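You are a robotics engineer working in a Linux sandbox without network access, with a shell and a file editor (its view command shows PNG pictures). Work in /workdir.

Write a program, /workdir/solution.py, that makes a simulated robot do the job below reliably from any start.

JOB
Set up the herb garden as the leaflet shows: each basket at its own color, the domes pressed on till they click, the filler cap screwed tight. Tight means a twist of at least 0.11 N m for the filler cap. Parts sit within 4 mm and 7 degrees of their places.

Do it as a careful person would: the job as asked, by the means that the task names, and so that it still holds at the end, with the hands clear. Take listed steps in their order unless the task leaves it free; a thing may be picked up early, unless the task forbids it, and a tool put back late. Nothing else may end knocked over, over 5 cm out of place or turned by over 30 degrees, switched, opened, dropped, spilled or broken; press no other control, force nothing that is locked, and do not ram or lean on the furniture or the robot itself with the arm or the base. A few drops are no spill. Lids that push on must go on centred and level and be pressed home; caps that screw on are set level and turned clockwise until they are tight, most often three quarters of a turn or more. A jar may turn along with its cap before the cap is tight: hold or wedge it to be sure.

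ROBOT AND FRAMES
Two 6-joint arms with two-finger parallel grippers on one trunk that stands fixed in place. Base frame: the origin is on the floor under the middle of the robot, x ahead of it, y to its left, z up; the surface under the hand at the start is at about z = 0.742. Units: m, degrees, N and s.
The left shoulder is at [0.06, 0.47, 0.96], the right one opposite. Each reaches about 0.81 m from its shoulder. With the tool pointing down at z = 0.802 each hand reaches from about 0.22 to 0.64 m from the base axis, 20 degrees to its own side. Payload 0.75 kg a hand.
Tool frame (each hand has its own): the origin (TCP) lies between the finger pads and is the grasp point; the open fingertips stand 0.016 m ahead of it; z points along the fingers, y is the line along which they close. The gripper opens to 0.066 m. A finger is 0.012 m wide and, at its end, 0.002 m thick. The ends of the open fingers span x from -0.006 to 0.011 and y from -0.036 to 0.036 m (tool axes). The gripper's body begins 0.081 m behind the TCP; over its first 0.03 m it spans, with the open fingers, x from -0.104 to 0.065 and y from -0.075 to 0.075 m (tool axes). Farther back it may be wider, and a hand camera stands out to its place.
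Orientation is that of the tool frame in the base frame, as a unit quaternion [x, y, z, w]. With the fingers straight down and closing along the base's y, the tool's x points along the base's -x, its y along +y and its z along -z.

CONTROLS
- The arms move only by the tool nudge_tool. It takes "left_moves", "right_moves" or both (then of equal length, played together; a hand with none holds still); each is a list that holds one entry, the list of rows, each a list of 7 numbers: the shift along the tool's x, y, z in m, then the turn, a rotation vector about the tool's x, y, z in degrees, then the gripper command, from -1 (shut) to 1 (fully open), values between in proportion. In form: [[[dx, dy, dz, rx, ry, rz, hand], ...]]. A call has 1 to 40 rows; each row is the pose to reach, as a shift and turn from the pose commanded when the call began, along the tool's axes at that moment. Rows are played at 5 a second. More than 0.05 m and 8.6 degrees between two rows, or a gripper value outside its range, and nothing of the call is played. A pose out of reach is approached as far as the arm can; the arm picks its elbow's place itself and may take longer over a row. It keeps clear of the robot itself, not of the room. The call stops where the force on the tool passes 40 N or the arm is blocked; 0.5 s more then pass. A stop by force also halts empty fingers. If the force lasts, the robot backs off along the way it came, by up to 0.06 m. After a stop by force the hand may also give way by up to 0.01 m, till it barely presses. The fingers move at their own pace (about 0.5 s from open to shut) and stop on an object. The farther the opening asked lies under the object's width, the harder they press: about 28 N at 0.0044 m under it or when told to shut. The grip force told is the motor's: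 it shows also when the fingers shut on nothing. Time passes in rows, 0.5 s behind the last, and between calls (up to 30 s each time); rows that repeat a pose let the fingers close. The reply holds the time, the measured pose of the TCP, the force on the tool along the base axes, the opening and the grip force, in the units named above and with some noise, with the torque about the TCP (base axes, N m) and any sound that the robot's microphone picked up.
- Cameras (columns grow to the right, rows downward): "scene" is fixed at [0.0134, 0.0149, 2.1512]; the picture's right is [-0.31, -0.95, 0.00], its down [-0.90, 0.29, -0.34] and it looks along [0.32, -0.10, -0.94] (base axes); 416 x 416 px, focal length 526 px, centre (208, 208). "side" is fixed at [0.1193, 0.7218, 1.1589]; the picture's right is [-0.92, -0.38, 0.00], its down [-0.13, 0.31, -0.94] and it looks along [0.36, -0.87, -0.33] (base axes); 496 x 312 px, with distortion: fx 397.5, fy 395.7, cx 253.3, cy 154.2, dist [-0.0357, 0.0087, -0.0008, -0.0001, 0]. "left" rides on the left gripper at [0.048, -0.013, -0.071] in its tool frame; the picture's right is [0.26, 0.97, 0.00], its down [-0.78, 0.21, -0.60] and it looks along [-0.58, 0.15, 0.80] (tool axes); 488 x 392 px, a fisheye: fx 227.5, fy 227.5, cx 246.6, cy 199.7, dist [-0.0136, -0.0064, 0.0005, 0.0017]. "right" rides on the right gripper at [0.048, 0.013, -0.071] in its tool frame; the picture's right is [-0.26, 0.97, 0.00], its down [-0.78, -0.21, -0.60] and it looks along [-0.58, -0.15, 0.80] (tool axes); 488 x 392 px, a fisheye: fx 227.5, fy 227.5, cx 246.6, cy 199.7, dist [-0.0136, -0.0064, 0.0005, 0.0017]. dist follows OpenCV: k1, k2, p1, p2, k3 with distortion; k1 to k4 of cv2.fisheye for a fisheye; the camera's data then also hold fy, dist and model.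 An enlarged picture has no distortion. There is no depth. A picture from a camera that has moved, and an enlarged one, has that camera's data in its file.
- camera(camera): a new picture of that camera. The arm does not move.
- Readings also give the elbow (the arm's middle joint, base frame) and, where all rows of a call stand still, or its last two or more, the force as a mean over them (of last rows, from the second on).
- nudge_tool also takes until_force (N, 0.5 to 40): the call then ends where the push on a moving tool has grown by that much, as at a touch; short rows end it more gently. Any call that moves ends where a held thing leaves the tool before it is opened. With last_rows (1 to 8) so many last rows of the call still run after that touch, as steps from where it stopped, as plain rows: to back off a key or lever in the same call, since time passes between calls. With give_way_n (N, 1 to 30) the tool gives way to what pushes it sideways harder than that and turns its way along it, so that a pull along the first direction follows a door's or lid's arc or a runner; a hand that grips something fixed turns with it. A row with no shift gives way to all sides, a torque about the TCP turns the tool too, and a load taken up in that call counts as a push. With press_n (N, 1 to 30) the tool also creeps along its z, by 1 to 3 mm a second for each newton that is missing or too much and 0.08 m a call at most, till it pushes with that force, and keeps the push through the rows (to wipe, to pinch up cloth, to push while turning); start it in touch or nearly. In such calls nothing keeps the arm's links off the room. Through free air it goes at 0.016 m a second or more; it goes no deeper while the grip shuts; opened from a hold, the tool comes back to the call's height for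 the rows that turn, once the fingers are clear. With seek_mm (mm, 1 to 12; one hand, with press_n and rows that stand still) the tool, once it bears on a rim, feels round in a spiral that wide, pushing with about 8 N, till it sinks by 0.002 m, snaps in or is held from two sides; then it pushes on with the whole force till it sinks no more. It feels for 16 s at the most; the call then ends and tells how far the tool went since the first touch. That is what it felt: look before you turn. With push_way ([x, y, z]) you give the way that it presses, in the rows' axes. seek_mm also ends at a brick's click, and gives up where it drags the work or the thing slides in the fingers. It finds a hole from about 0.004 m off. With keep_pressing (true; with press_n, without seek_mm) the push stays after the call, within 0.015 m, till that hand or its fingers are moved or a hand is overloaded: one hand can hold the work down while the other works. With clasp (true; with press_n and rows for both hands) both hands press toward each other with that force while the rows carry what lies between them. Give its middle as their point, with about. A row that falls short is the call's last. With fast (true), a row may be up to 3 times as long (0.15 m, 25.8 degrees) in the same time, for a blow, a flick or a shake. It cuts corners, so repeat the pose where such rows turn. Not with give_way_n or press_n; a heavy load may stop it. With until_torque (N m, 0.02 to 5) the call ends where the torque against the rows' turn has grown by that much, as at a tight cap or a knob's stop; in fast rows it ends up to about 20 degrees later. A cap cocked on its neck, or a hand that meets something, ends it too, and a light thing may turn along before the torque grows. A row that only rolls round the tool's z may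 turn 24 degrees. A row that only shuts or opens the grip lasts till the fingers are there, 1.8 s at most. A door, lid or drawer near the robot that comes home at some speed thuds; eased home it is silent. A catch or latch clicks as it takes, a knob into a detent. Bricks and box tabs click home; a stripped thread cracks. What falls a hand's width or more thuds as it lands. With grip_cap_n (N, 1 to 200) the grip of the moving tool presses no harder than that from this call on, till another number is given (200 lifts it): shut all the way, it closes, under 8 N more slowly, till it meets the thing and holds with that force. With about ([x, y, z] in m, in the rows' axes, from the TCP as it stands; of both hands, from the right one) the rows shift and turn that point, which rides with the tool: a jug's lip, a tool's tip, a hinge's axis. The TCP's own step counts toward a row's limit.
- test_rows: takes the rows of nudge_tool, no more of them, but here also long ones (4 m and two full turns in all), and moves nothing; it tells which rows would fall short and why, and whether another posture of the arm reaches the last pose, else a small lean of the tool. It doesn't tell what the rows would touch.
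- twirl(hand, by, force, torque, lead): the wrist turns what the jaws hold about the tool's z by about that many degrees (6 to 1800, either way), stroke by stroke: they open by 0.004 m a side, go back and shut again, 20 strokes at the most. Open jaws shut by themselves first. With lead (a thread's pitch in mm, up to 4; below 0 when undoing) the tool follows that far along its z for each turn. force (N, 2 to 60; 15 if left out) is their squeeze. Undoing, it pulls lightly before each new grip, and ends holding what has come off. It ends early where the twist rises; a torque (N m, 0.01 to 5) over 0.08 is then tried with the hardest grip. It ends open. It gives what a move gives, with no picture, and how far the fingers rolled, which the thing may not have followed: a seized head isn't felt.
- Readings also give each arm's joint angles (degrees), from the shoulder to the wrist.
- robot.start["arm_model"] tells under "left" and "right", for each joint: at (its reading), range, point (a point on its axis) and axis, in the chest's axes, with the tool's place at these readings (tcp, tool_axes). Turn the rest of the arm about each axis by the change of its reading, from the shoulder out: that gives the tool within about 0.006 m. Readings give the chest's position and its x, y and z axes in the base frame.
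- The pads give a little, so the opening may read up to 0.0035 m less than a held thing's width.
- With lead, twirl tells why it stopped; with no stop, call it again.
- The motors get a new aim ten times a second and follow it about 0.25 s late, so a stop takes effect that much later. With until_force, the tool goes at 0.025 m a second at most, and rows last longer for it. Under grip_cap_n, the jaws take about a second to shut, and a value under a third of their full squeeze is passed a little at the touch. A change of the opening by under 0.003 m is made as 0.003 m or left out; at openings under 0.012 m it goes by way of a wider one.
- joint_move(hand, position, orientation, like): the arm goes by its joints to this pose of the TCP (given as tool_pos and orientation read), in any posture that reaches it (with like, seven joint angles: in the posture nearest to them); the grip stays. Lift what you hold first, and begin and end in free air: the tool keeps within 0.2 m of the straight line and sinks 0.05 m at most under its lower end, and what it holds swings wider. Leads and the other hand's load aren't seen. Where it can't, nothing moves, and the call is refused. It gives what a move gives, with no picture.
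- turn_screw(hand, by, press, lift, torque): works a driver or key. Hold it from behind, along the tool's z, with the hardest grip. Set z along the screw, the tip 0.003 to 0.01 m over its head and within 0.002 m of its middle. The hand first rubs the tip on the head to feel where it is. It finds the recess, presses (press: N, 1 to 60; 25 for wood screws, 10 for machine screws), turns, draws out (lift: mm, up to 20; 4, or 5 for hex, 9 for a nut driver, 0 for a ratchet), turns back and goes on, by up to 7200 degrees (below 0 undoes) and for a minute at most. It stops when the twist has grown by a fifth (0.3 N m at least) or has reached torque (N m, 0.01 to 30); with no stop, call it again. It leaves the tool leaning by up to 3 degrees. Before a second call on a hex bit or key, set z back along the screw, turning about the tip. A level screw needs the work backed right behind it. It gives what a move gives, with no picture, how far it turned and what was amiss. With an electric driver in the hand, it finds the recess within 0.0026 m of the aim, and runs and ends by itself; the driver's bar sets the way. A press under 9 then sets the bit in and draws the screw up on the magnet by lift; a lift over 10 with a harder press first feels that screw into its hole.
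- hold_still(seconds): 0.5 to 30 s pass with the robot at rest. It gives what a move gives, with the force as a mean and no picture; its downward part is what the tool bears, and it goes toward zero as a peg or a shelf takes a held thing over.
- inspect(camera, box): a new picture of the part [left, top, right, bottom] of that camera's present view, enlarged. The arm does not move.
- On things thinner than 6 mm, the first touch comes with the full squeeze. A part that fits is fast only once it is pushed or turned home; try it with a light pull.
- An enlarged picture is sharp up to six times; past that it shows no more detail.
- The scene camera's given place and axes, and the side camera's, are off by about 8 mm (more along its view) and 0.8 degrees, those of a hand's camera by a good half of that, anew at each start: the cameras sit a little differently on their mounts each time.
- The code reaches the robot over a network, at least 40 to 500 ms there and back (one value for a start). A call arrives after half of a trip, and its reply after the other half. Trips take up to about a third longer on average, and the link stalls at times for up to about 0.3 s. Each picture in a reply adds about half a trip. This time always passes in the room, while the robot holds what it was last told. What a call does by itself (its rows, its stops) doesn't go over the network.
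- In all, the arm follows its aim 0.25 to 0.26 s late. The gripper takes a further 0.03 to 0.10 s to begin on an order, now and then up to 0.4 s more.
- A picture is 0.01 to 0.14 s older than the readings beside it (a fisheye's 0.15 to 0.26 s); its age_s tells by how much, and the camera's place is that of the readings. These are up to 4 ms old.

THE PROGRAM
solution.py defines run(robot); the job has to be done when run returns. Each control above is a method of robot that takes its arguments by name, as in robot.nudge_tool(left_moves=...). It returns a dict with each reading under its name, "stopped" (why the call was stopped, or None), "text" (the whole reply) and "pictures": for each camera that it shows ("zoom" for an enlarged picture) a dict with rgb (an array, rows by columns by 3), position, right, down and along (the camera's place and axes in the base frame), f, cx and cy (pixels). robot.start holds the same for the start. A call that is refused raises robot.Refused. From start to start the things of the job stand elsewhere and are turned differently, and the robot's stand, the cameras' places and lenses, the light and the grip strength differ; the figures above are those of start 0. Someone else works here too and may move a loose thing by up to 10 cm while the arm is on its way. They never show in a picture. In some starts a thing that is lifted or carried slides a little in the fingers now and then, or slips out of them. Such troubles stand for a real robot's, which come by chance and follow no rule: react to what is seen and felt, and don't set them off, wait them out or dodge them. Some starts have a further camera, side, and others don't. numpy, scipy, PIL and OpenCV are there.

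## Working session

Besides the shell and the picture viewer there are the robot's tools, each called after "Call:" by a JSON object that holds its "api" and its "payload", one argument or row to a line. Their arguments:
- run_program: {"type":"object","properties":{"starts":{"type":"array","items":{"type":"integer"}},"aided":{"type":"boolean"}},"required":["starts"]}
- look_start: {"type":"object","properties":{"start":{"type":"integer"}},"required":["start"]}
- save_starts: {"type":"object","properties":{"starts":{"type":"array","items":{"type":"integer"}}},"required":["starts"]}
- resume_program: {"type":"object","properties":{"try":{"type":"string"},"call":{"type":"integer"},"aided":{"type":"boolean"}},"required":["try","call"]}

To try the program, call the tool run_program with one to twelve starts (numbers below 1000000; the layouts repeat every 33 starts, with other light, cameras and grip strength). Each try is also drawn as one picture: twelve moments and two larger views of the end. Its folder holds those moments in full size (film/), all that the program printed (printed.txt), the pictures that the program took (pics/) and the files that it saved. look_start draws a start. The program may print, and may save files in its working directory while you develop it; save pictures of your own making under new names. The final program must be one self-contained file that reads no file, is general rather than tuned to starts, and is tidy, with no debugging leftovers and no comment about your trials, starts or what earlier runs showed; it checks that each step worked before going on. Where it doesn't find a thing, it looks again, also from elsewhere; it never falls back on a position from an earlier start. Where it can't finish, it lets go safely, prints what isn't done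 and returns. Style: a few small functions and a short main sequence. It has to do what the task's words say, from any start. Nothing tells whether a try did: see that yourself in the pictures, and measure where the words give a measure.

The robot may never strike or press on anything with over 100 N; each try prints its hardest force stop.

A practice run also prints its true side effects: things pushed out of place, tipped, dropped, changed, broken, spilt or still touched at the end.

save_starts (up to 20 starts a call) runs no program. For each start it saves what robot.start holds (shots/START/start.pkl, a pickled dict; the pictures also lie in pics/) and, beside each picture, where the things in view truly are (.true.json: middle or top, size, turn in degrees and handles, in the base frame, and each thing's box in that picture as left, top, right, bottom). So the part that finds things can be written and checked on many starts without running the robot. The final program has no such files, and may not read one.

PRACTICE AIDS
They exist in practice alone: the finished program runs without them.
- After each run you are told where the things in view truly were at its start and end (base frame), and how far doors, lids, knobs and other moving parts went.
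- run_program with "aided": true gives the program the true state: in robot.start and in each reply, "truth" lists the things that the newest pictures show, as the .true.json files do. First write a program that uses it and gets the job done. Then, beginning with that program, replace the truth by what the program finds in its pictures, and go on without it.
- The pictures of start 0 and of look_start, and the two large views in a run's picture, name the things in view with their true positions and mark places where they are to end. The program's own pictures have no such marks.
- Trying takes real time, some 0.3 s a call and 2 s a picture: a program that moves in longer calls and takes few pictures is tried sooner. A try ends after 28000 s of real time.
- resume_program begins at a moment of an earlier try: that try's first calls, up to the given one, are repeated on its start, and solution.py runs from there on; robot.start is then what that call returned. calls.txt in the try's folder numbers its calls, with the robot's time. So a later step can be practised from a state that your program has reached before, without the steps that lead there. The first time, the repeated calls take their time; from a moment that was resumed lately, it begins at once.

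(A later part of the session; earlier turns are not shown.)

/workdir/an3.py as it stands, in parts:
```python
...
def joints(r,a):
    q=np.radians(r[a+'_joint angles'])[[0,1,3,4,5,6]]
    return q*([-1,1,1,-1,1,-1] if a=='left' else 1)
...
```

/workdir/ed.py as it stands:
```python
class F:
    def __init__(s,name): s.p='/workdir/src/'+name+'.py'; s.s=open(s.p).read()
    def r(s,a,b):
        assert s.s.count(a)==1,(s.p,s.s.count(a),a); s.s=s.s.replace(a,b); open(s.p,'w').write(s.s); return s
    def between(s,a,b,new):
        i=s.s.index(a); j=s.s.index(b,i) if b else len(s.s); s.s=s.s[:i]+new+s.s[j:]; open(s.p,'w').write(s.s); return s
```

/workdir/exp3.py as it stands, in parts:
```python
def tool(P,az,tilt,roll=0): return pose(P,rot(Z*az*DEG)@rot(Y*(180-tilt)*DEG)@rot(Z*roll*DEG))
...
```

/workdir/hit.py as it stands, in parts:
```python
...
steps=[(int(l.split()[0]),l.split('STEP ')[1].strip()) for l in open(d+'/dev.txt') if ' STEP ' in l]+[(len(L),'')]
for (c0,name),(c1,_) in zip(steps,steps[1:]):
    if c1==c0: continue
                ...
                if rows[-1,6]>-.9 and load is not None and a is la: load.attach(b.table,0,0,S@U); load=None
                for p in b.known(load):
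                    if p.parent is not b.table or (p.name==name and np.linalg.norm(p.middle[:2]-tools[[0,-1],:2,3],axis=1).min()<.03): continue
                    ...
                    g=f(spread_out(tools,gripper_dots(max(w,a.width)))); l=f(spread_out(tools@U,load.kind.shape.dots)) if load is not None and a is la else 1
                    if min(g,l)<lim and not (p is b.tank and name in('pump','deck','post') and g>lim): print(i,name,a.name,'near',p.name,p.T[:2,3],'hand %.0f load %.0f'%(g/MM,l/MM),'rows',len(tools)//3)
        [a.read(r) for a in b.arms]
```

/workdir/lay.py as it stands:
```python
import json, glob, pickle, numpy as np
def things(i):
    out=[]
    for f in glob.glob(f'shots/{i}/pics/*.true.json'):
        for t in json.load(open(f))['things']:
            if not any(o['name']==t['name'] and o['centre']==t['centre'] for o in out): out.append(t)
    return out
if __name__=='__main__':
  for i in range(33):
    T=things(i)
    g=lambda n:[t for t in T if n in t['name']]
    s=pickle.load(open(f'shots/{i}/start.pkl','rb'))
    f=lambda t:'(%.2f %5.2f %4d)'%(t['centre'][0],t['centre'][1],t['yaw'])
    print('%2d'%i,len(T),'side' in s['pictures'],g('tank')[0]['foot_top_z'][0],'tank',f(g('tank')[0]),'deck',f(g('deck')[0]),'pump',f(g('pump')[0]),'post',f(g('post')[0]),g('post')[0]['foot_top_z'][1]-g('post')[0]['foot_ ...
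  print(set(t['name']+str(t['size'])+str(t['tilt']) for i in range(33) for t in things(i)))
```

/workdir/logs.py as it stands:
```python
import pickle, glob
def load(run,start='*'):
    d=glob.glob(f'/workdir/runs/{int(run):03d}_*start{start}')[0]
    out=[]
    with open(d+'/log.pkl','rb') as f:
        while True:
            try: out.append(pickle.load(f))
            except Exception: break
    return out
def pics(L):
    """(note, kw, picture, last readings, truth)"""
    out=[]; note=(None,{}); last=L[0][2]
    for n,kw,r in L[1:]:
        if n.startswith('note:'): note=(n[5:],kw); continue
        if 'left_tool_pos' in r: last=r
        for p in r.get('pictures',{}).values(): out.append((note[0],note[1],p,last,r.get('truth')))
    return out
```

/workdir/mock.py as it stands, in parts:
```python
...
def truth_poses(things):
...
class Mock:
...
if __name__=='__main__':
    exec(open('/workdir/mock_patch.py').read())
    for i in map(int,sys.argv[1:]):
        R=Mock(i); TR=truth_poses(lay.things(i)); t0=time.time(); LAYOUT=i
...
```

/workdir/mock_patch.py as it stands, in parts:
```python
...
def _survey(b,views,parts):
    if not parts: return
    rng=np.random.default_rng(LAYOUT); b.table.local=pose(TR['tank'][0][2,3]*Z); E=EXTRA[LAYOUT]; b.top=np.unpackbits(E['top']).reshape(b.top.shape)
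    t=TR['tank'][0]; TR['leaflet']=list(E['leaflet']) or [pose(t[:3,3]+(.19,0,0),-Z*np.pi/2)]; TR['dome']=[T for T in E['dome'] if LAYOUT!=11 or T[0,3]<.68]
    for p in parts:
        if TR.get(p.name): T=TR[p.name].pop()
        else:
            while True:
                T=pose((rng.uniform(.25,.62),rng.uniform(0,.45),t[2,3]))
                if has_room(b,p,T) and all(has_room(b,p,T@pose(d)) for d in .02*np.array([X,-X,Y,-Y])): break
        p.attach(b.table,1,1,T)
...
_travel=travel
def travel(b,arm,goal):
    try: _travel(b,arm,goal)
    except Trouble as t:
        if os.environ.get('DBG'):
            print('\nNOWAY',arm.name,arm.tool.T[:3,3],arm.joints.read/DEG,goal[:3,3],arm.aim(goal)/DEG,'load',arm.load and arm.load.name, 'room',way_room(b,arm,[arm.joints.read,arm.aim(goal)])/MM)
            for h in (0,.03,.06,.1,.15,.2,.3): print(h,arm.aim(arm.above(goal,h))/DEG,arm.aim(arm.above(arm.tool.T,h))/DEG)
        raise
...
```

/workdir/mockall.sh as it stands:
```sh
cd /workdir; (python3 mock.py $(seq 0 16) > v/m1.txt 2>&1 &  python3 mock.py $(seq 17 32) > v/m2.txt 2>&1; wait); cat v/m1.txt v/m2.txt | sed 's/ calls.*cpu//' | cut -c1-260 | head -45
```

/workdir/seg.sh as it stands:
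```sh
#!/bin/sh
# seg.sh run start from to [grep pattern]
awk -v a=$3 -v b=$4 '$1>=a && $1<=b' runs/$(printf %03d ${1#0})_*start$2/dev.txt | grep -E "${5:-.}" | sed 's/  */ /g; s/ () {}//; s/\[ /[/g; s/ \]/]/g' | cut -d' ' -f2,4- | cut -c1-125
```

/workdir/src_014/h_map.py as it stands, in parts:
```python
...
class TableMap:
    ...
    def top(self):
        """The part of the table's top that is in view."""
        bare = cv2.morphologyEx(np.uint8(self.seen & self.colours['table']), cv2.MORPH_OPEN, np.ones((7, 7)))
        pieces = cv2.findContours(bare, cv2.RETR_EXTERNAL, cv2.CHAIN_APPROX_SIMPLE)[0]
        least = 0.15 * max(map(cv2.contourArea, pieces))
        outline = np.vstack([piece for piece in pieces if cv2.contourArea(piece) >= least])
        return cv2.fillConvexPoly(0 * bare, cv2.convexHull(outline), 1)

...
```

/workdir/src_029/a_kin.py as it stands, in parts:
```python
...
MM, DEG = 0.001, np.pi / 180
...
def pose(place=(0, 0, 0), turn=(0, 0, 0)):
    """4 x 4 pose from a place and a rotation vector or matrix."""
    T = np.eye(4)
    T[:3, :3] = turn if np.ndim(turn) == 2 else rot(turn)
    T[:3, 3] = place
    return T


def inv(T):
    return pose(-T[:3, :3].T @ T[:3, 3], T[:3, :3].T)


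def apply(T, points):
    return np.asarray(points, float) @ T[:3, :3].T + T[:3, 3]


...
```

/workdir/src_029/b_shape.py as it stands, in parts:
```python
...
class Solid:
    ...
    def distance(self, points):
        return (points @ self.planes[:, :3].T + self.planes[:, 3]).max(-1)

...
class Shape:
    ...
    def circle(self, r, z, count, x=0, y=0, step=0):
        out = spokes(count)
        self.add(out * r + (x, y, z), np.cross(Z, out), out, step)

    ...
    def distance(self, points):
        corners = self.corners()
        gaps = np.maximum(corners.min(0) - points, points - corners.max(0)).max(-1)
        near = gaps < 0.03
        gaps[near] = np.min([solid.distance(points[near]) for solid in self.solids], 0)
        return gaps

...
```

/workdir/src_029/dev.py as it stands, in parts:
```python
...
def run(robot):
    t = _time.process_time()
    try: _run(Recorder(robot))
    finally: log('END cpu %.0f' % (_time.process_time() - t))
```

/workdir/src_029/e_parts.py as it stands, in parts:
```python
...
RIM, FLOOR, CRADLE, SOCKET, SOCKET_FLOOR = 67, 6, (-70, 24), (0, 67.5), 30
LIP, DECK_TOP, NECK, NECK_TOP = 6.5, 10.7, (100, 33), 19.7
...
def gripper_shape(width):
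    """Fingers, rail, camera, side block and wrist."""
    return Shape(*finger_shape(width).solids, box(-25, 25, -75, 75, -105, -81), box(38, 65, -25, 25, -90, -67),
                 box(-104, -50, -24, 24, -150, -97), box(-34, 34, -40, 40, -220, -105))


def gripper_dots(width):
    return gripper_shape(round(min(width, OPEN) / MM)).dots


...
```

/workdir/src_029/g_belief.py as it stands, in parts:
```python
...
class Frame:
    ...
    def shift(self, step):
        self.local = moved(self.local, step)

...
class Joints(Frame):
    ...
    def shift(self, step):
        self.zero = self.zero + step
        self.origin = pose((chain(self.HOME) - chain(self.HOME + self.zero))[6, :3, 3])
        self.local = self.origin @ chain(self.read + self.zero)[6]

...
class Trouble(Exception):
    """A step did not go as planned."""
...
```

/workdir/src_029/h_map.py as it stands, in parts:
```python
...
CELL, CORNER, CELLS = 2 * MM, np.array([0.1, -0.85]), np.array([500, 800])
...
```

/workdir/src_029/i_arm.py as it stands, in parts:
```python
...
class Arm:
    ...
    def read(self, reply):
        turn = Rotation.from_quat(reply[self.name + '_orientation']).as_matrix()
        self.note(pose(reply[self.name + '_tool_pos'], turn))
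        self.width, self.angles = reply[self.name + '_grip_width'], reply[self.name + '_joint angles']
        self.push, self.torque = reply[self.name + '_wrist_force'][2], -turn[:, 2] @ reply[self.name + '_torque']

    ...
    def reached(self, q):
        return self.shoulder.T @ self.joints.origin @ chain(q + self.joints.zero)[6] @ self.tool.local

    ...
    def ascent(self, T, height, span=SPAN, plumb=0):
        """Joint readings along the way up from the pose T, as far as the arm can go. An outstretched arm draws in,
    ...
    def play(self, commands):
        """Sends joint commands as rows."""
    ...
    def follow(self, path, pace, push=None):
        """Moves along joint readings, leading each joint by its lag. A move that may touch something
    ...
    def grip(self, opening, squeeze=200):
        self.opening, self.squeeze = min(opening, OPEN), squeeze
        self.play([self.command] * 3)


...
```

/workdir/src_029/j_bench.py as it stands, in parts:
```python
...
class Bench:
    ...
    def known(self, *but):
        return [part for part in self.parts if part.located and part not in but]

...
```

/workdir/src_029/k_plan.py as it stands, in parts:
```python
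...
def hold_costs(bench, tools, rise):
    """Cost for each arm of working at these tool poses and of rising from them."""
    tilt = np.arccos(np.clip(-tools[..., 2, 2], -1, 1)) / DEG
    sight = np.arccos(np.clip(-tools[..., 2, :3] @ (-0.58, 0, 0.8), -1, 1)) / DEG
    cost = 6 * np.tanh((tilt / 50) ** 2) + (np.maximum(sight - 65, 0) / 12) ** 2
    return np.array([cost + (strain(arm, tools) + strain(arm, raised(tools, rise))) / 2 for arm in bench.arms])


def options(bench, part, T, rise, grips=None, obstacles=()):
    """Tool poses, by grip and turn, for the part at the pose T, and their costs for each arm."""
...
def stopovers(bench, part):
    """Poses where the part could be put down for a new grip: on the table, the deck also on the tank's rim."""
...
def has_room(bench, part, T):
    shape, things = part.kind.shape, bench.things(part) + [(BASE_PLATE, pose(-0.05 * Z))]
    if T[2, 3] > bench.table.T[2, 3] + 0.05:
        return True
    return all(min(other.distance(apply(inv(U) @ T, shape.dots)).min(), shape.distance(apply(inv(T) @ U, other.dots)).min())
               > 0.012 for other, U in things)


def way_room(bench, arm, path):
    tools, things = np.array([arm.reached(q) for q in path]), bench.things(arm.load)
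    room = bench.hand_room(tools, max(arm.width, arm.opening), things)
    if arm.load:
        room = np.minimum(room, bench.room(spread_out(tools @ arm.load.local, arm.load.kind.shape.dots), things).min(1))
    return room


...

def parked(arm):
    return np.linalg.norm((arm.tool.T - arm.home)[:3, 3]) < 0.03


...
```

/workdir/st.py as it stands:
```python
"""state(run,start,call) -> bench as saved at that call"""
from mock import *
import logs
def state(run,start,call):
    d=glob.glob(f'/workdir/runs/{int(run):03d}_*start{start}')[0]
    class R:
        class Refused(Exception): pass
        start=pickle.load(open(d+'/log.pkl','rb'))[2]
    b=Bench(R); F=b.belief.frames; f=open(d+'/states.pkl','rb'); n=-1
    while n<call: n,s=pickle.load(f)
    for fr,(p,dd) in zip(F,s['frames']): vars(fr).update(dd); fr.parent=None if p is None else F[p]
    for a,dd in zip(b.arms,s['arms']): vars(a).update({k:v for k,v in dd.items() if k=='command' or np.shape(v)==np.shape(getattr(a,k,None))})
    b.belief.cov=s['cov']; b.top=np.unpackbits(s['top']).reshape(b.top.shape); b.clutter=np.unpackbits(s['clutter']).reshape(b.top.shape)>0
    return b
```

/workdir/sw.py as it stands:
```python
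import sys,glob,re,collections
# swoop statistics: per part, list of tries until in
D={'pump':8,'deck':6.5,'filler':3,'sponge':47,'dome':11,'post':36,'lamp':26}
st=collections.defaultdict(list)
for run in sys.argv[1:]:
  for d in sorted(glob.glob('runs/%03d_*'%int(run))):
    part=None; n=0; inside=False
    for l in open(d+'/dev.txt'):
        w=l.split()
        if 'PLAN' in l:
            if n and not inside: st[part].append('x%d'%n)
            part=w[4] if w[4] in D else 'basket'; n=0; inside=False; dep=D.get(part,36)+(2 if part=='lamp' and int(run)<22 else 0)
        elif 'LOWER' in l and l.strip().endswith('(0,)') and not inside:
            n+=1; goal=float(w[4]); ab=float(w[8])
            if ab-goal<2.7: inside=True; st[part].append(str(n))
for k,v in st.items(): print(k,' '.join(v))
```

View /workdir/v/a.png

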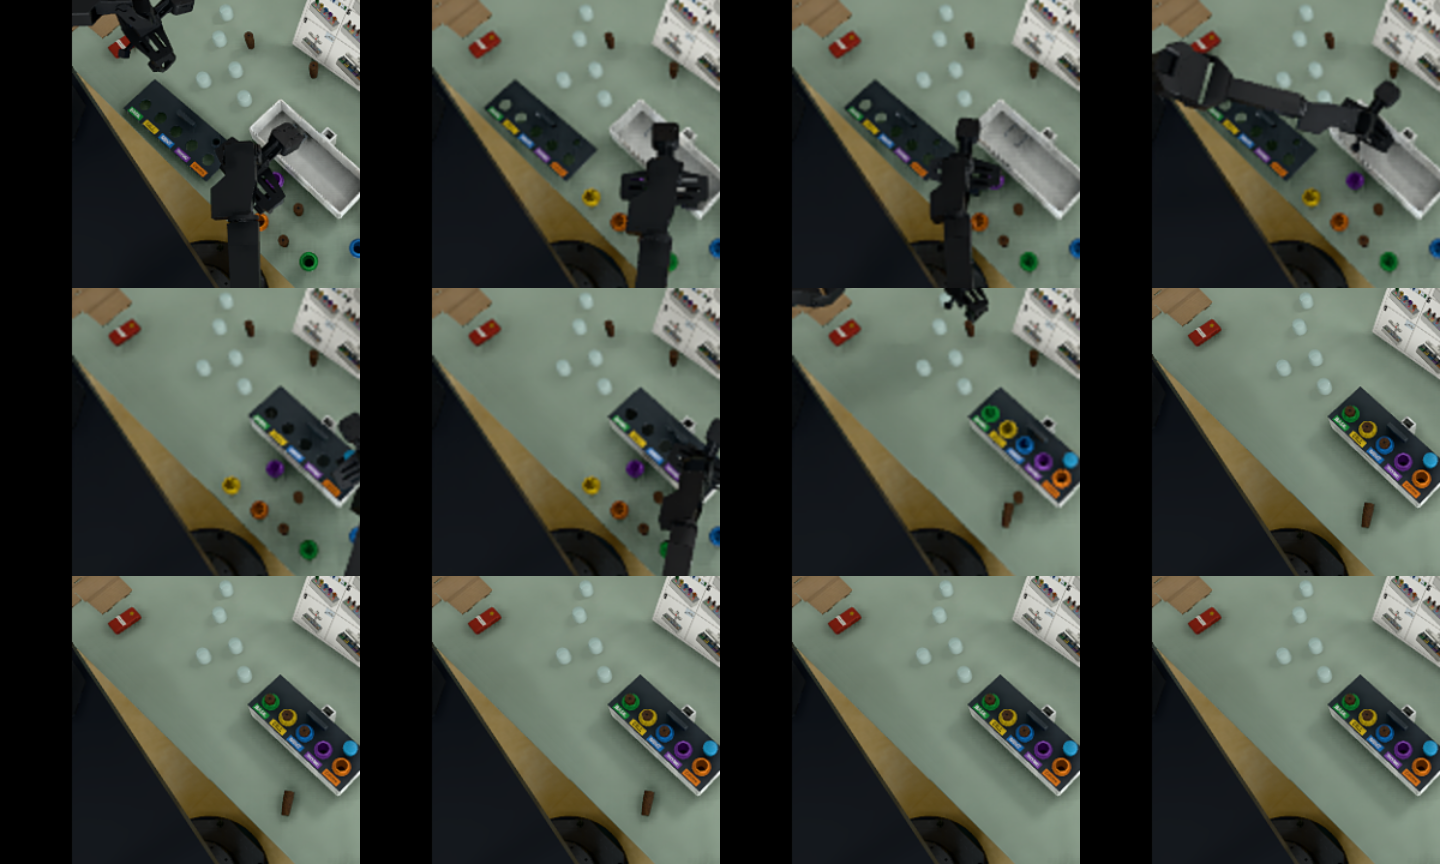

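```bash
cd /workdir && python3 - <<'E'
s=open('hit.py').read()
s=s.replace("for (c0,name),(c1,_) in","TR={int(l.split()[0]) for l in open(d+'/dev.txt') if ' travel ' in l}\nfor (c0,name),(c1,_) in")
s=s.replace("for p in b.known(load):","for p in b.known(load)*(i in TR):").replace("and not (p is b.tank and name in('pump','deck','post') and g>lim)","").replace("print(i,name","print(start,i,name")
open('hit.py','w').write(s)
E
(for s in 62 64 65 66; do python3 hit.py 29 $s 9; done > a1.txt 2>&1 & for s in 67 68; do python3 hit.py 29 $s 9; done > a2.txt 2>&1; for s in 55 57; do python3 hit.py 21 $s 9; done >> a2.txt 2>&1; wait); cat a1.txt a2.txt | cut -c1-120 | head -70
```

```text
62 282 orange basket right near tank [0.46 0.03] hand 51 load 9 rows 15
62 582 post left near tank [0.46 0.03] hand 42 load -0 rows 26
64 57 deck right near tank [ 0.43 -0.14] hand 5 load 1000 rows 22
65 46 pump right near yellow basket [0.31 0.06] hand 3 load 3 rows 15
65 77 pump left near tank [0.51 0.02] hand 19 load -1 rows 14
65 234 green basket right near orange basket [ 0.33 -0.03] hand 12 load 5 rows 12
65 234 green basket right near sponge [ 0.35 -0.1 ] hand 20 load -2 rows 12
66 67 deck left near yellow basket [ 0.26 -0.08] hand 58 load 7 rows 7
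66 82 deck right near sponge [ 0.32 -0.15] hand 82 load 7 rows 11
66 692 post right near post [0.29 0.05] hand -3 load 1000 rows 29
67 46 pump right near tank [ 0.45 -0.09] hand 14 load 4 rows 15
67 72 deck right near tank [ 0.45 -0.09] hand 21 load -1 rows 12
67 596 post right near tank [ 0.45 -0.09] hand 35 load 1 rows 29
68 49 sponge right near tank [ 0.51 -0.08] hand 4 load 9 rows 10
68 55 pump right near tank [ 0.51 -0.08] hand -0 load 1000 rows 11
68 55 pump right near sponge [ 0.61 -0.1 ] hand 3 load 1000 rows 11
68 104 deck right near tank [ 0.51 -0.08] hand 24 load 5 rows 15
68 305 sponge right near tank [ 0.51 -0.08] hand 3 load 1000 rows 28
68 388 sponge right near tank [ 0.51 -0.08] hand 9 load 1000 rows 11
57 82 deck right near tank [ 0.44 -0.11] hand 24 load 3 rows 6
57 631 post right near tank [ 0.44 -0.11] hand 31 load 4 rows 27
```

```bash
cd /workdir && cat > t.py <<'E'
from st import *
b=state(29,63,79); p=b.deck; goal=b.tank.T@pose((0,0,(RIM-LIP)*MM))
tools,taking=options(b,p,p.T,.03); leaving=options(b,p,goal,.0165)[1].min(2)
print(taking[...,0]); print(leaving)
poses=stopovers(b,p); print(len(poses))
holds = p.kind.alike @ np.array([grip.T for grip in p.kind.grips])[:, None]
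between = np.array([hold_costs(b, poses[:, None] @ hold, 0.03).min(2) for hold in holds]).transpose(2, 1, 0)
rough = (taking.min(2) + between).min((1, 2)) + (between + leaving).min((1, 2))
ok=np.isfinite(rough); print(ok.sum(), sum(has_room(b,p,T) for T in poses[ok]))
im=np.zeros((*CELLS,3),np.uint8); im[b.top>0]=90; im[b.clutter]=(0,0,150)
def dr(shape,T,c):
    for s in shape.solids: cv2.polylines(im,[cv2.convexHull(np.int32((apply(T,s.corners)[:,:2]-CORNER)/CELL)[:,::-1].copy())],True,c)
for q in b.known(): dr(q.kind.shape,q.T,(255,255,255))
for T in poses[ok]: cv2.circle(im,tuple(int(v) for v in ((T[:2,3]-CORNER)/CELL)[::-1]),2,(0,255,0),-1)
cv2.imwrite('v/a.png',im[:400][::-1,::-1])
E
python3 t.py
```

```text
[[ 3.68  2.15  1.02  0.29  0.04  0.34  1.72  3.69  5.95  9.19  4.78  3.68  2.02  0.75  0.52  0.82  1.58  2.74  4.99 12.46]
 [  inf   inf   inf   inf   inf   inf   inf   inf   inf   inf   inf   inf   inf   inf   inf   inf   inf   inf   inf 13.1 ]]
[[inf inf inf inf inf inf inf inf inf inf inf inf inf inf inf inf inf inf inf inf]
 [inf inf inf inf inf inf inf inf inf inf inf inf inf inf inf inf inf inf inf inf]]
3778
0 0
```

View /workdir/v/a.png

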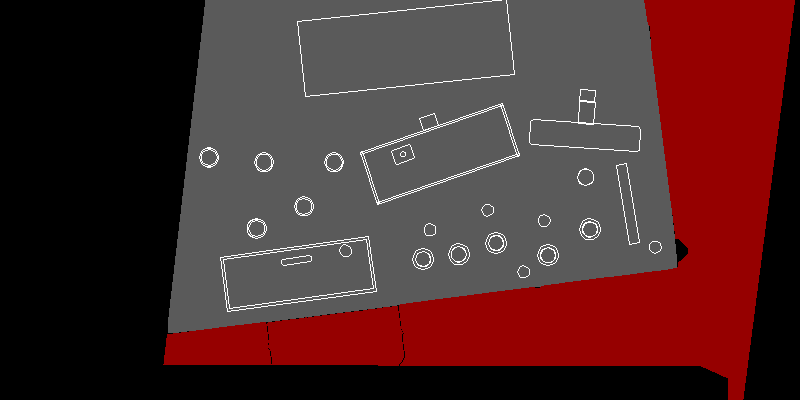

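Call:
{"api": "save_starts", "payload": {
  "starts": [2013,2014,2015,2016,2017,2018,2019,2020,2021,2022,2023,2024,2025,2026,2027,2028,2029,2030,2031,2032]
}}

```text
shots/2013: start.pkl, pics/000_scene.true.json, pics/000_right.true.json, pics/000_left.true.json, pics/000_side.true.json
shots/2014: start.pkl, pics/000_scene.true.json, pics/000_right.true.json, pics/000_left.true.json, pics/000_side.true.json
shots/2015: start.pkl, pics/000_scene.true.json, pics/000_right.true.json, pics/000_left.true.json, pics/000_side.true.json
shots/2016: start.pkl, pics/000_scene.true.json, pics/000_right.true.json, pics/000_left.true.json, pics/000_side.true.json
shots/2017: start.pkl, pics/000_scene.true.json, pics/000_right.true.json, pics/000_left.true.json, pics/000_side.true.json
shots/2018: start.pkl, pics/000_scene.true.json, pics/000_right.true.json, pics/000_left.true.json, pics/000_side.true.json
shots/2019: start.pkl, pics/000_scene.true.json, pics/000_right.true.json, pics/000_left.true.json, pics/000_side.true.json
shots/2020: start.pkl, pics/000_scene.true.json, pics/000_right.true.json, pics/000_left.true.json, pics/000_side.true.json
shots/2021: start.pkl, pics/000_scene.true.json, pics/000_right.true.json, pics/000_left.true.json, pics/000_side.true.json
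shots/2022: start.pkl, pics/000_scene.true.json, pics/000_right.true.json, pics/000_left.true.json, pics/000_side.true.json
shots/2023: start.pkl, pics/000_scene.true.json, pics/000_right.true.json, pics/000_left.true.json, pics/000_side.true.json
shots/2024: start.pkl, pics/000_scene.true.json, pics/000_right.true.json, pics/000_left.true.json, pics/000_side.true.json
shots/2025: start.pkl, pics/000_scene.true.json, pics/000_right.true.json, pics/000_left.true.json, pics/000_side.true.json
shots/2026: start.pkl, pics/000_scene.true.json, pics/000_right.true.json, pics/000_left.true.json, pics/000_side.true.json
shots/2027: start.pkl, pics/000_scene.true.json, pics/000_right.true.json, pics/000_left.true.json, pics/000_side.true.json
shots/2028: start.pkl, pics/000_scene.true.json, pics/000_right.true.json, pics/000_left.true.json, pics/000_side.true.json
shots/2029: start.pkl, pics/000_scene.true.json, pics/000_right.true.json, pics/000_left.true.json, pics/000_side.true.json
shots/2030: start.pkl, pics/000_scene.true.json, pics/000_right.true.json, pics/000_left.true.json, pics/000_side.true.json
shots/2031: start.pkl, pics/000_scene.true.json, pics/000_right.true.json, pics/000_left.true.json, pics/000_side.true.json
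shots/2032: start.pkl, pics/000_scene.true.json, pics/000_right.true.json, pics/000_left.true.json, pics/000_side.true.json
```

Call:
{"api": "save_starts", "payload": {
  "starts": [2033,2034,2035,2036,2037,2038,2039,2040,2041,2042,2043,2044,2045,63,69,65,68,67,64,96]
}}

```text
shots/2033: start.pkl, pics/000_scene.true.json, pics/000_right.true.json, pics/000_left.true.json, pics/000_side.true.json
shots/2034: start.pkl, pics/000_scene.true.json, pics/000_right.true.json, pics/000_left.true.json, pics/000_side.true.json
shots/2035: start.pkl, pics/000_scene.true.json, pics/000_right.true.json, pics/000_left.true.json, pics/000_side.true.json
shots/2036: start.pkl, pics/000_scene.true.json, pics/000_right.true.json, pics/000_left.true.json, pics/000_side.true.json
shots/2037: start.pkl, pics/000_scene.true.json, pics/000_right.true.json, pics/000_left.true.json, pics/000_side.true.json
shots/2038: start.pkl, pics/000_scene.true.json, pics/000_right.true.json, pics/000_left.true.json, pics/000_side.true.json
shots/2039: start.pkl, pics/000_scene.true.json, pics/000_right.true.json, pics/000_left.true.json, pics/000_side.true.json
shots/2040: start.pkl, pics/000_scene.true.json, pics/000_right.true.json, pics/000_left.true.json, pics/000_side.true.json
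shots/2041: start.pkl, pics/000_scene.true.json, pics/000_right.true.json, pics/000_left.true.json, pics/000_side.true.json
shots/2042: start.pkl, pics/000_scene.true.json, pics/000_right.true.json, pics/000_left.true.json, pics/000_side.true.json
shots/2043: start.pkl, pics/000_scene.true.json, pics/000_right.true.json, pics/000_left.true.json, pics/000_side.true.json
shots/2044: start.pkl, pics/000_scene.true.json, pics/000_right.true.json, pics/000_left.true.json, pics/000_side.true.json
shots/2045: start.pkl, pics/000_scene.true.json, pics/000_right.true.json, pics/000_left.true.json, pics/000_side.true.json
shots/63: start.pkl, pics/000_scene.true.json, pics/000_right.true.json, pics/000_left.true.json, pics/000_side.true.json
shots/69: start.pkl, pics/000_scene.true.json, pics/000_right.true.json, pics/000_left.true.json, pics/000_side.true.json
shots/65: start.pkl, pics/000_scene.true.json, pics/000_right.true.json, pics/000_left.true.json, pics/000_side.true.json
shots/68: start.pkl, pics/000_scene.true.json, pics/000_right.true.json, pics/000_left.true.json, pics/000_side.true.json
shots/67: start.pkl, pics/000_scene.true.json, pics/000_right.true.json, pics/000_left.true.json, pics/000_side.true.json
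shots/64: start.pkl, pics/000_scene.true.json, pics/000_right.true.json, pics/000_left.true.json, pics/000_side.true.json
shots/96: start.pkl, pics/000_scene.true.json, pics/000_right.true.json, pics/000_left.true.json, pics/000_side.true.json
```

```bash
cd /workdir && cat > dist.py <<'E'
import lay,os,sys,numpy as np,collections,glob,pickle
D=collections.defaultdict(list)
for i in sorted(int(d) for d in os.listdir('shots')):
    t=[t for t in lay.things(i) if 'tank' in t['name']][0]; D[i%33].append((i,np.array(t['centre'][:2]),t['yaw']))
for f in sorted(glob.glob('runs/0[12]*/found.pkl')):
    i=int(f.split('start')[1].split('/')[0]); T=dict(pickle.load(open(f,'rb'))).get('tank')
    if T is not None and i not in [d[0] for d in D[i%33]]: D[i%33].append((i,(T@[0,.0125,0,1])[:2],0))
for l in range(33):
    o=D[l][0][1]; print(l,o.round(2),int(D[l][0][2]),*['%d:%s'%(i,'=' if np.abs(p-o).max()<.006 else '%d,%d'%tuple((p-o)*1000)) for i,p,y in D[l][1:]])
E
python3 dist.py
```

```text
0 [ 0.5  -0.16] -95 2013:= 999999:= 66:=
1 [0.47 0.01] -90 67:-2,-99 2014:=
2 [ 0.46 -0.04] -81 68:57,-41 2015:57,-41 35:57,-42
3 [ 0.48 -0.03] 94 69:-10,99 2016:= 123456:=
4 [ 0.52 -0.12] -95 70:-49,4 2017:-49,4 37:-48,4
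5 [ 0.48 -0.02] -92 71:-55,-97 2018:-55,-97
6 [ 0.43 -0.13] -94 72:= 2019:= 39:=
7 [ 0.44 -0.02] -93 73:= 2020:= 40:=
8 [0.55 0.01] 76 74:= 2021:= 41:=
9 [ 0.49 -0.25] -100 75:= 2022:= 42:=
10 [ 0.41 -0.15] -102 76:= 2023:=
11 [0.55 0.12] -79 77:= 2024:=
12 [ 0.45 -0.13] -94 78:= 2025:= 45:=
13 [ 0.47 -0.15] -98 79:= 1003:= 1036:= 2026:= 46:=
14 [ 0.44 -0.12] 78 2027:= 47:=
15 [0.49 0.07] -77 2028:= 48:=
16 [ 0.51 -0.18] -92 2029:= 49:=
17 [ 0.47 -0.1 ] -95 2030:= 5000:= 500000:= 50:=
18 [ 0.56 -0.16] -87 2031:= 5001:= 51:=
19 [ 0.48 -0.13] -83 2032:= 5002:= 52:=
20 [0.46 0.03] -82 2033:= 53:=
21 [ 0.53 -0.06] -89 2034:= 54:=
22 [ 0.46 -0.06] -84 2035:51,-99 55:=
23 [ 0.45 -0.08] -82 2036:=
24 [ 0.45 -0.11] -91 2037:= 57:=
25 [ 0.49 -0.02] -111 2038:= 58:=
26 [ 0.45 -0.07] -80 2039:= 59:=
27 [ 0.47 -0.07] -79 2040:= 60:=
28 [ 0.51 -0.07] 115 2041:= 61:=
29 [0.48 0.03] -90 2042:= 77777:= 62:=
30 [ 0.49 -0.04] -71 63:111,-86 96:= 2043:= 654321:111,-86
31 [ 0.44 -0.14] -93 64:= 2044:-9,-99
32 [0.52 0.03] -81 65:= 2045:=
```

```bash
cd /workdir && cat > t.py <<'E'
from ed import F
F('k_plan').between("def travel(","def parked(",'''def finely(path):
    """A path of joint readings in small steps, without its first point."""
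    return np.vstack([np.linspace(a, b, int(np.abs(a - b).max() / (2 * DEG) + 1.999))[1:] for a, b in zip(path, path[1:])])


def travel(bench, arm, goal):
    """Takes the tool through free air to a pose: up, across and down, and slowly where room is short."""
    start, best = arm.tool.T, (np.inf, None)
    for height, span in product((0, 0.03, 0.06, 0.1, 0.15, 0.2), (0.588, 0.5, 0.42)):
        up, down = [arm.ascent(T, max(start[2, 3], goal[2, 3]) + height - T[2, 3], span) for T in (start, goal)]
        path = finely(np.vstack([up, down[::-1]]))
        if len(path) == 0:
            return
        room, places = way_room(bench, arm, np.vstack([up[0], path])), np.array([arm.reached(q) for q in path])
        ends = [gap + 0.5 * np.linalg.norm((places - T)[:, :2, 3], axis=1) - 2 * MM
                for gap, T in ((room[0], start), (room[-1], goal))]
        lack = (np.minimum(np.min(ends, 0), 0.025) - room[1:]).max() + 4 * max(min(room[0], room[-1], 3 * MM) - room.min(), 0)
        best = min(best, (lack, path), key=itemgetter(0))
        if lack < 0:
            break
    if best[0] > 0.02:
        raise Trouble('there is no free way')
    arm.follow(best[1], 1 if best[0] < 0 else 0.4)


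''')
s=open('mock.py').read()
i=s.index("    for i in map(int,sys.argv[1:]):")
s=s[:i]+'''    for arg in sys.argv[1:]:
        i,*d=map(int,arg.split(':')); LAYOUT=i%33; R=Mock(i); t0=time.time(); TR=truth_poses(lay.things(LAYOUT))
        SHIFT=pose(np.r_[(truth_poses(lay.things(i))['tank'][0]-TR['tank'][0])[:2,3]+np.array(d or (0,0))*MM,0])
        try: run(R)
        except Exception: traceback.print_exc(limit=-3)
        print('layout',arg,'t %.0f calls %d pics %d cpu %.0f'%(R.t,R.n,R.p,time.time()-t0))
'''
open('mock.py','w').write(s)
s=open('mock_patch.py').read()
s=s.replace("b.top=np.unpackbits(E['top']).reshape(b.top.shape)","b.top=ndimage.shift(np.unpackbits(E['top']).reshape(b.top.shape),SHIFT[:2,3]/CELL,order=0)")
s=s.replace("T=TR[p.name].pop()","T=SHIFT@TR[p.name].pop()").replace("T=pose((rng.uniform(.25,.62)","T=SHIFT@pose((rng.uniform(.25,.55)")
s=s.replace("""    try: _travel(b,arm,goal)
""","""    play=Arm.play
    def g(a,c):
        q0=a.joints.read; play(a,c); P=finely(np.vstack([q0,c-c[-1]+a.joints.read])); r=way_room(b,a,np.vstack([q0,P]))
        if r.min()<min(r[0]-3*MM,r[-1]-3*MM,8*MM): print('NEAR',a.load and a.load.name,np.int32(np.r_[r[0],r.min(),r[-1]]/MM),'%d/%d'%(r.argmin(),len(r)),end='|')
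    Arm.play=g
    try:
        try: _travel(b,arm,goal)
        finally: Arm.play=play
""")
open('mock_patch.py','w').write(s)
open('mockall.sh','w').write('''cd /workdir; L=${@:-$(seq 0 32) 67 68 69 70 71 2035 63 2044}; echo $L | tr ' ' '\\n' | xargs -P2 -n4 sh -c 'python3 mock.py "$@" 2>&1 | uniq | tr "\\n" " " | sed "s/ calls [0-9]* pics [0-9]* cpu \\([0-9]*\\) / \\1\\n/g"' _ | cut -c1-330 > v/m.txt; cat v/m.txt
''')
E
python3 t.py; time sh mockall.sh 69 65 67 68 63 70 71 2035
```

```text
deck: no grip reaches both the part and its place STROKE R30 x90|layout 63 t 1096 29
STROKE R-0 x210|layout 70 t 1020 31
STROKE R-20 x210|layout 71 t 996 28
STROKE R-0 x210|layout 2035 t 1094 33
STROKE L-20 x210|layout 69 t 1033 29
STROKE R30 x90|layout 65 t 1073 26
STROKE R-0 x210|layout 67 t 1026 29
FETCH sponge|STROKE R20 x150|layout 68 t 1141 38
real	2m2.871s
user	3m58.285s
sys	0m0.643s
```

```bash
cd /workdir && cat > t.py <<'E'
import re,glob,collections
for f in sorted(glob.glob('runs/02[19]_*/dev.txt')):
    P=collections.defaultdict(list); step=''
    for l in open(f):
        w=l.split()
        if 'STEP' in w: step=w[4]
        if len(w)>7 and w[3]=='fit' and w[5] in('tank','deck') and step and not(step=='deck' and w[5]=='deck'): P[w[2],step].append((float(w[6]),int(w[7])))
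    print(f[5:16],[(k[0],k[1][:3],v) for k,v in P.items() if sum(c for s,c in v)>40 and max([s for s,c in v if c>15])<.45][:5])
E
python3 t.py | cut -c1-250; ./seg.sh 29 68 303 332 | grep -v "fit scene" | head -30; python3 sw.py 29
```

```text
021_start54 []
021_start55 []
021_start56 []
021_start57 []
021_start58 [('p113', 'pum', [(0.26, 135)])]
021_start59 []
021_start60 []
021_start61 []
029_start62 []
029_start63 []
029_start64 []
029_start65 []
029_start66 []
029_start67 []
029_start68 []
029_start69 [('p25', 'pum', [(0.23, 70)]), ('p26', 'pum', [(0.2, 68)]), ('p27', 'pum', [(0.22, 57)]), ('p28', 'pum', [(0.26, 59)]), ('p29', 'pum', [(0.27, 57)])]
304 p118 fit right tank 1.00 25 m 1.34 [-0. -0. 0. -0.1 -0. 0.1]
304 p118 fit right deck 0.97 127 m 1.90 [0.1 0. 0.2 -0. 0. -0.]
304 p118 fit right blue basket 0.90 93 m 1.44 [0.1 0. 0. -0. 0. -0.]
304 p118 fit right green basket 0.88 51 m 0.89 [-0.1 0.1 0.2 0. -0. -0.]
304 p118 fit right orange basket 0.93 95 m 1.49 [0.1 0.4 0.1 0.1 -0.1 0.]
304 p118 fit right purple basket 0.95 94 m 1.53 [0.1 0. 0.1 0. 0.1 -0.]
304 p118 fit right yellow basket 0.87 93 m 1.24 [0. 0. 0.1 0. 0. 0.]
304 p118 fit right filler cap 1.00 62 m 1.25 [0. 0.1 -0.1 0. 0. 0.]
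304 p118 PLACED orange basket [0.8 1.1 0.2 0. -0. 0.]
304 p118 STEP sponge
304 p118 PLAN sponge [0.61 -0.1] right tilt -30 width 0.023600000000000003 stop None
305 p118 travel right [0.61 -0.11 0.85] miss [-4.28 -1.85 -5.22] q [31. 51. 54. 10. 47. 159.]
306 p119 fit right sponge 0.92 46 m 1.26 [-0.5 0.3 0. -0. -0. -0.]
307 p119 line right miss [-0.1 -0.17 0.49] [-0.11 0.19 0.14] F [-2.4, -2.3, 1.0] w 33.8 ()
308 p119 line right miss [2.88 0.28 4.42] [0.32 -0.62 -0.07] F [3.3, 1.3, 4.5] w 33.7 0
309 p120 fit right sponge 0.94 46 m 1.32 [-0.2 0. 0.3 0. -0.1 0.]
310 p120 line right miss [2.94 0.11 3.84] [0.44 -0.4 -0.48] F [-4.5, -3.3, 3.4] w 33.7 0
311 p121 fit right sponge 0.96 46 m 1.32 [-0. -0.2 0.1 0.1 0.1 0.]
312 p121 line right miss [2.76 0.29 3.69] [0.38 -0.36 -0.37] F [-7.5, -5.7, 4.7] w 33.7 0
313 p122 fit right sponge 1.00 46 m 1.34 [-0.1 -0.1 0. 0. 0.1 -0.]
314 p122 line right miss [2.94 0.21 3.65] [0.42 -0.43 -0.37] F [6.1, 2.5, 4.1] w 33.7 0
315 p123 fit right sponge 0.94 46 m 1.32 [-0. -0. 0.1 0.1 0. 0.]
315 p123 TROUBLE it is not between the fingers
318 p123 travel right [0.21 -0.58 1.08] miss [2.03 -1.36 0.87] q [-36. -32. 115. 1. 97. -4.]
328 p133 FOUND sponge table [0.61 -0.1 0.77] [0. 0. 1.]
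328 p133 PLAN sponge [0.61 -0.1] right tilt 30 width 0.023600000000000003 stop None
329 p133 travel right [0.61 -0.1 0.86] miss [-1.36 2.86 2.02] q [39. 57. 40. -21. 60. 44.]
330 p134 fit right sponge 0.95 75 m 1.46 [0.2 -0.6 -0.3 -0.1 -0.1 -0.]
331 p134 line right miss [2.1 -1.36 3.19] [0.24 -0.12 -0.04] F [-6.3, -4.9, 1.7] w 33.8 ()
332 p134 line right miss [1.83 -2.52 -0.06] [-0.01 0. -0.31] F [2.7, 2.2, 2.3] w 33.8 0
pump 1 2 1 1 1 1 1 1
deck 1 1 1 1 1 1
filler 1 1 1 1 1 1
basket 1 1 1 1 1 1 1 1 1 1 1 1 1 1 1 1 1 1 1 1 1 1 1 1 1 1 1 1 1 1
sponge 1 1 1 1 1 1 1 1 1 1 1 1 1 1 1 1 1 1 1 1 1 1 1 1 1 1 1 1
dome 1 1 1 1 1 1 1 1 1 1 3 1 1 1 1 1 1 1 1 1 1 1 1 1 1
post 1 1 1 3 1
lamp 1 1 2 2 2
```

```bash
cd /workdir && cat > t.py <<'E'
from st import *
b=state(29,68,304); L=logs.load(29,68); a=b.arms[1]
for c in (305,308,312):
    a.read(L[c][2]); D=gripper_dots(a.width); P=apply(a.tool.T,D)
    for p in b.known():
        d=p.kind.shape.distance(apply(inv(p.T),P))
        if d.min()<.015: print(c,p.name,round(d.min()/MM,1),D[d.argmin()]/MM, round(gripper_shape(34).distance(apply(inv(a.tool.T)@p.T,p.kind.shape.dots)).min()/MM,1))
p=min(b.sponges,key=lambda s:np.linalg.norm(s.middle-a.tool.T[:3,3]))
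t,c=options(b,p,p.T,.03); print(c[1].min(1), len(D))
E
python3 t.py; sed -n '/^class Solid/,/^def box/p' src/b_shape.py | head -60; grep -n "def dots" -A12 src/b_shape.py
```

```text
308 tank 4.9 [-13.3 -31.2 -18.3] 0.5
308 deck 4.7 [-22.8 -40.6 -44.3] 3.1
308 orange basket 6.2 [-104.   -14.4  -97. ] 4.9
308 filler cap 5.2 [-22.4  22.4 -43.1] 19.8
308 sponge 3.9 [ -0.6 -17.   16.3] 4.6
312 tank 4.7 [-13.3 -31.2 -18.3] 0.4
312 deck 4.6 [-22.8 -40.6 -44.3] 2.9
312 orange basket 6.2 [-104.   -14.4  -97. ] 4.8
312 filler cap 4.7 [-22.4  22.4 -43.1] 19.4
312 sponge 3.9 [ -0.6 -17.   16.3] 4.6
[16.68  8.65 17.3    inf   inf   inf   inf 10.18   inf   inf   inf  8.1   8.86 11.82 21.28   inf   inf   inf   inf] 464
class Solid:
    """Convex body, given by its corners in mm."""

    def __init__(self, corners):
        self.corners = np.asarray(corners, float) * MM
        self.planes = np.unique(ConvexHull(self.corners).equations.round(6), axis=0)
        self.middle = (self.corners.max(0) + self.corners.min(0)) / 2
        self.radius = np.linalg.norm(self.corners - self.middle, axis=1).max()

    def distance(self, points):
        return (points @ self.planes[:, :3].T + self.planes[:, 3]).max(-1)

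    def hides(self, points, eye, margin):
        """Which points cannot be seen from the eye, with the body grown by the margin."""
        sight = self.middle - eye
        if sight @ sight - (unit(points - eye) @ sight).max(initial=0) ** 2 > (self.radius + margin) ** 2:
            return False
        start = points @ self.planes[:, :3].T + self.planes[:, 3] - margin
        rate = (eye - points) @ self.planes[:, :3].T
        meet = -start / np.where(np.abs(rate) < 1e-12, 1e-12, rate)
        enter = np.where(rate < 0, meet, 0).max(1)
        leave = np.where(rate >= 0, meet, 1).min(1)
        return np.maximum(enter, 0) < np.minimum(leave, 1)


def box(x0, x1, y0, y1, z0, z1):
96:    def dots(self):
97-        """Points along all edges of the bodies, to test for room."""
98-        dots = []
99-        for solid in self.solids:
100-            hull = ConvexHull(solid.corners)
101-            for face, k in np.ndindex(hull.neighbors.shape):
102-                other = hull.neighbors[face, k]
103-                if other > face and hull.equations[face, :3] @ hull.equations[other, :3] < 0.9:
104-                    a, b = solid.corners[np.delete(hull.simplices[face], k)]
105-                    dots += list(np.linspace(a, b, int(np.linalg.norm(a - b) / 0.011) + 2))
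106-        return np.unique(np.round(dots, 4), axis=0)
107-
108-    def distance(self, points):
```

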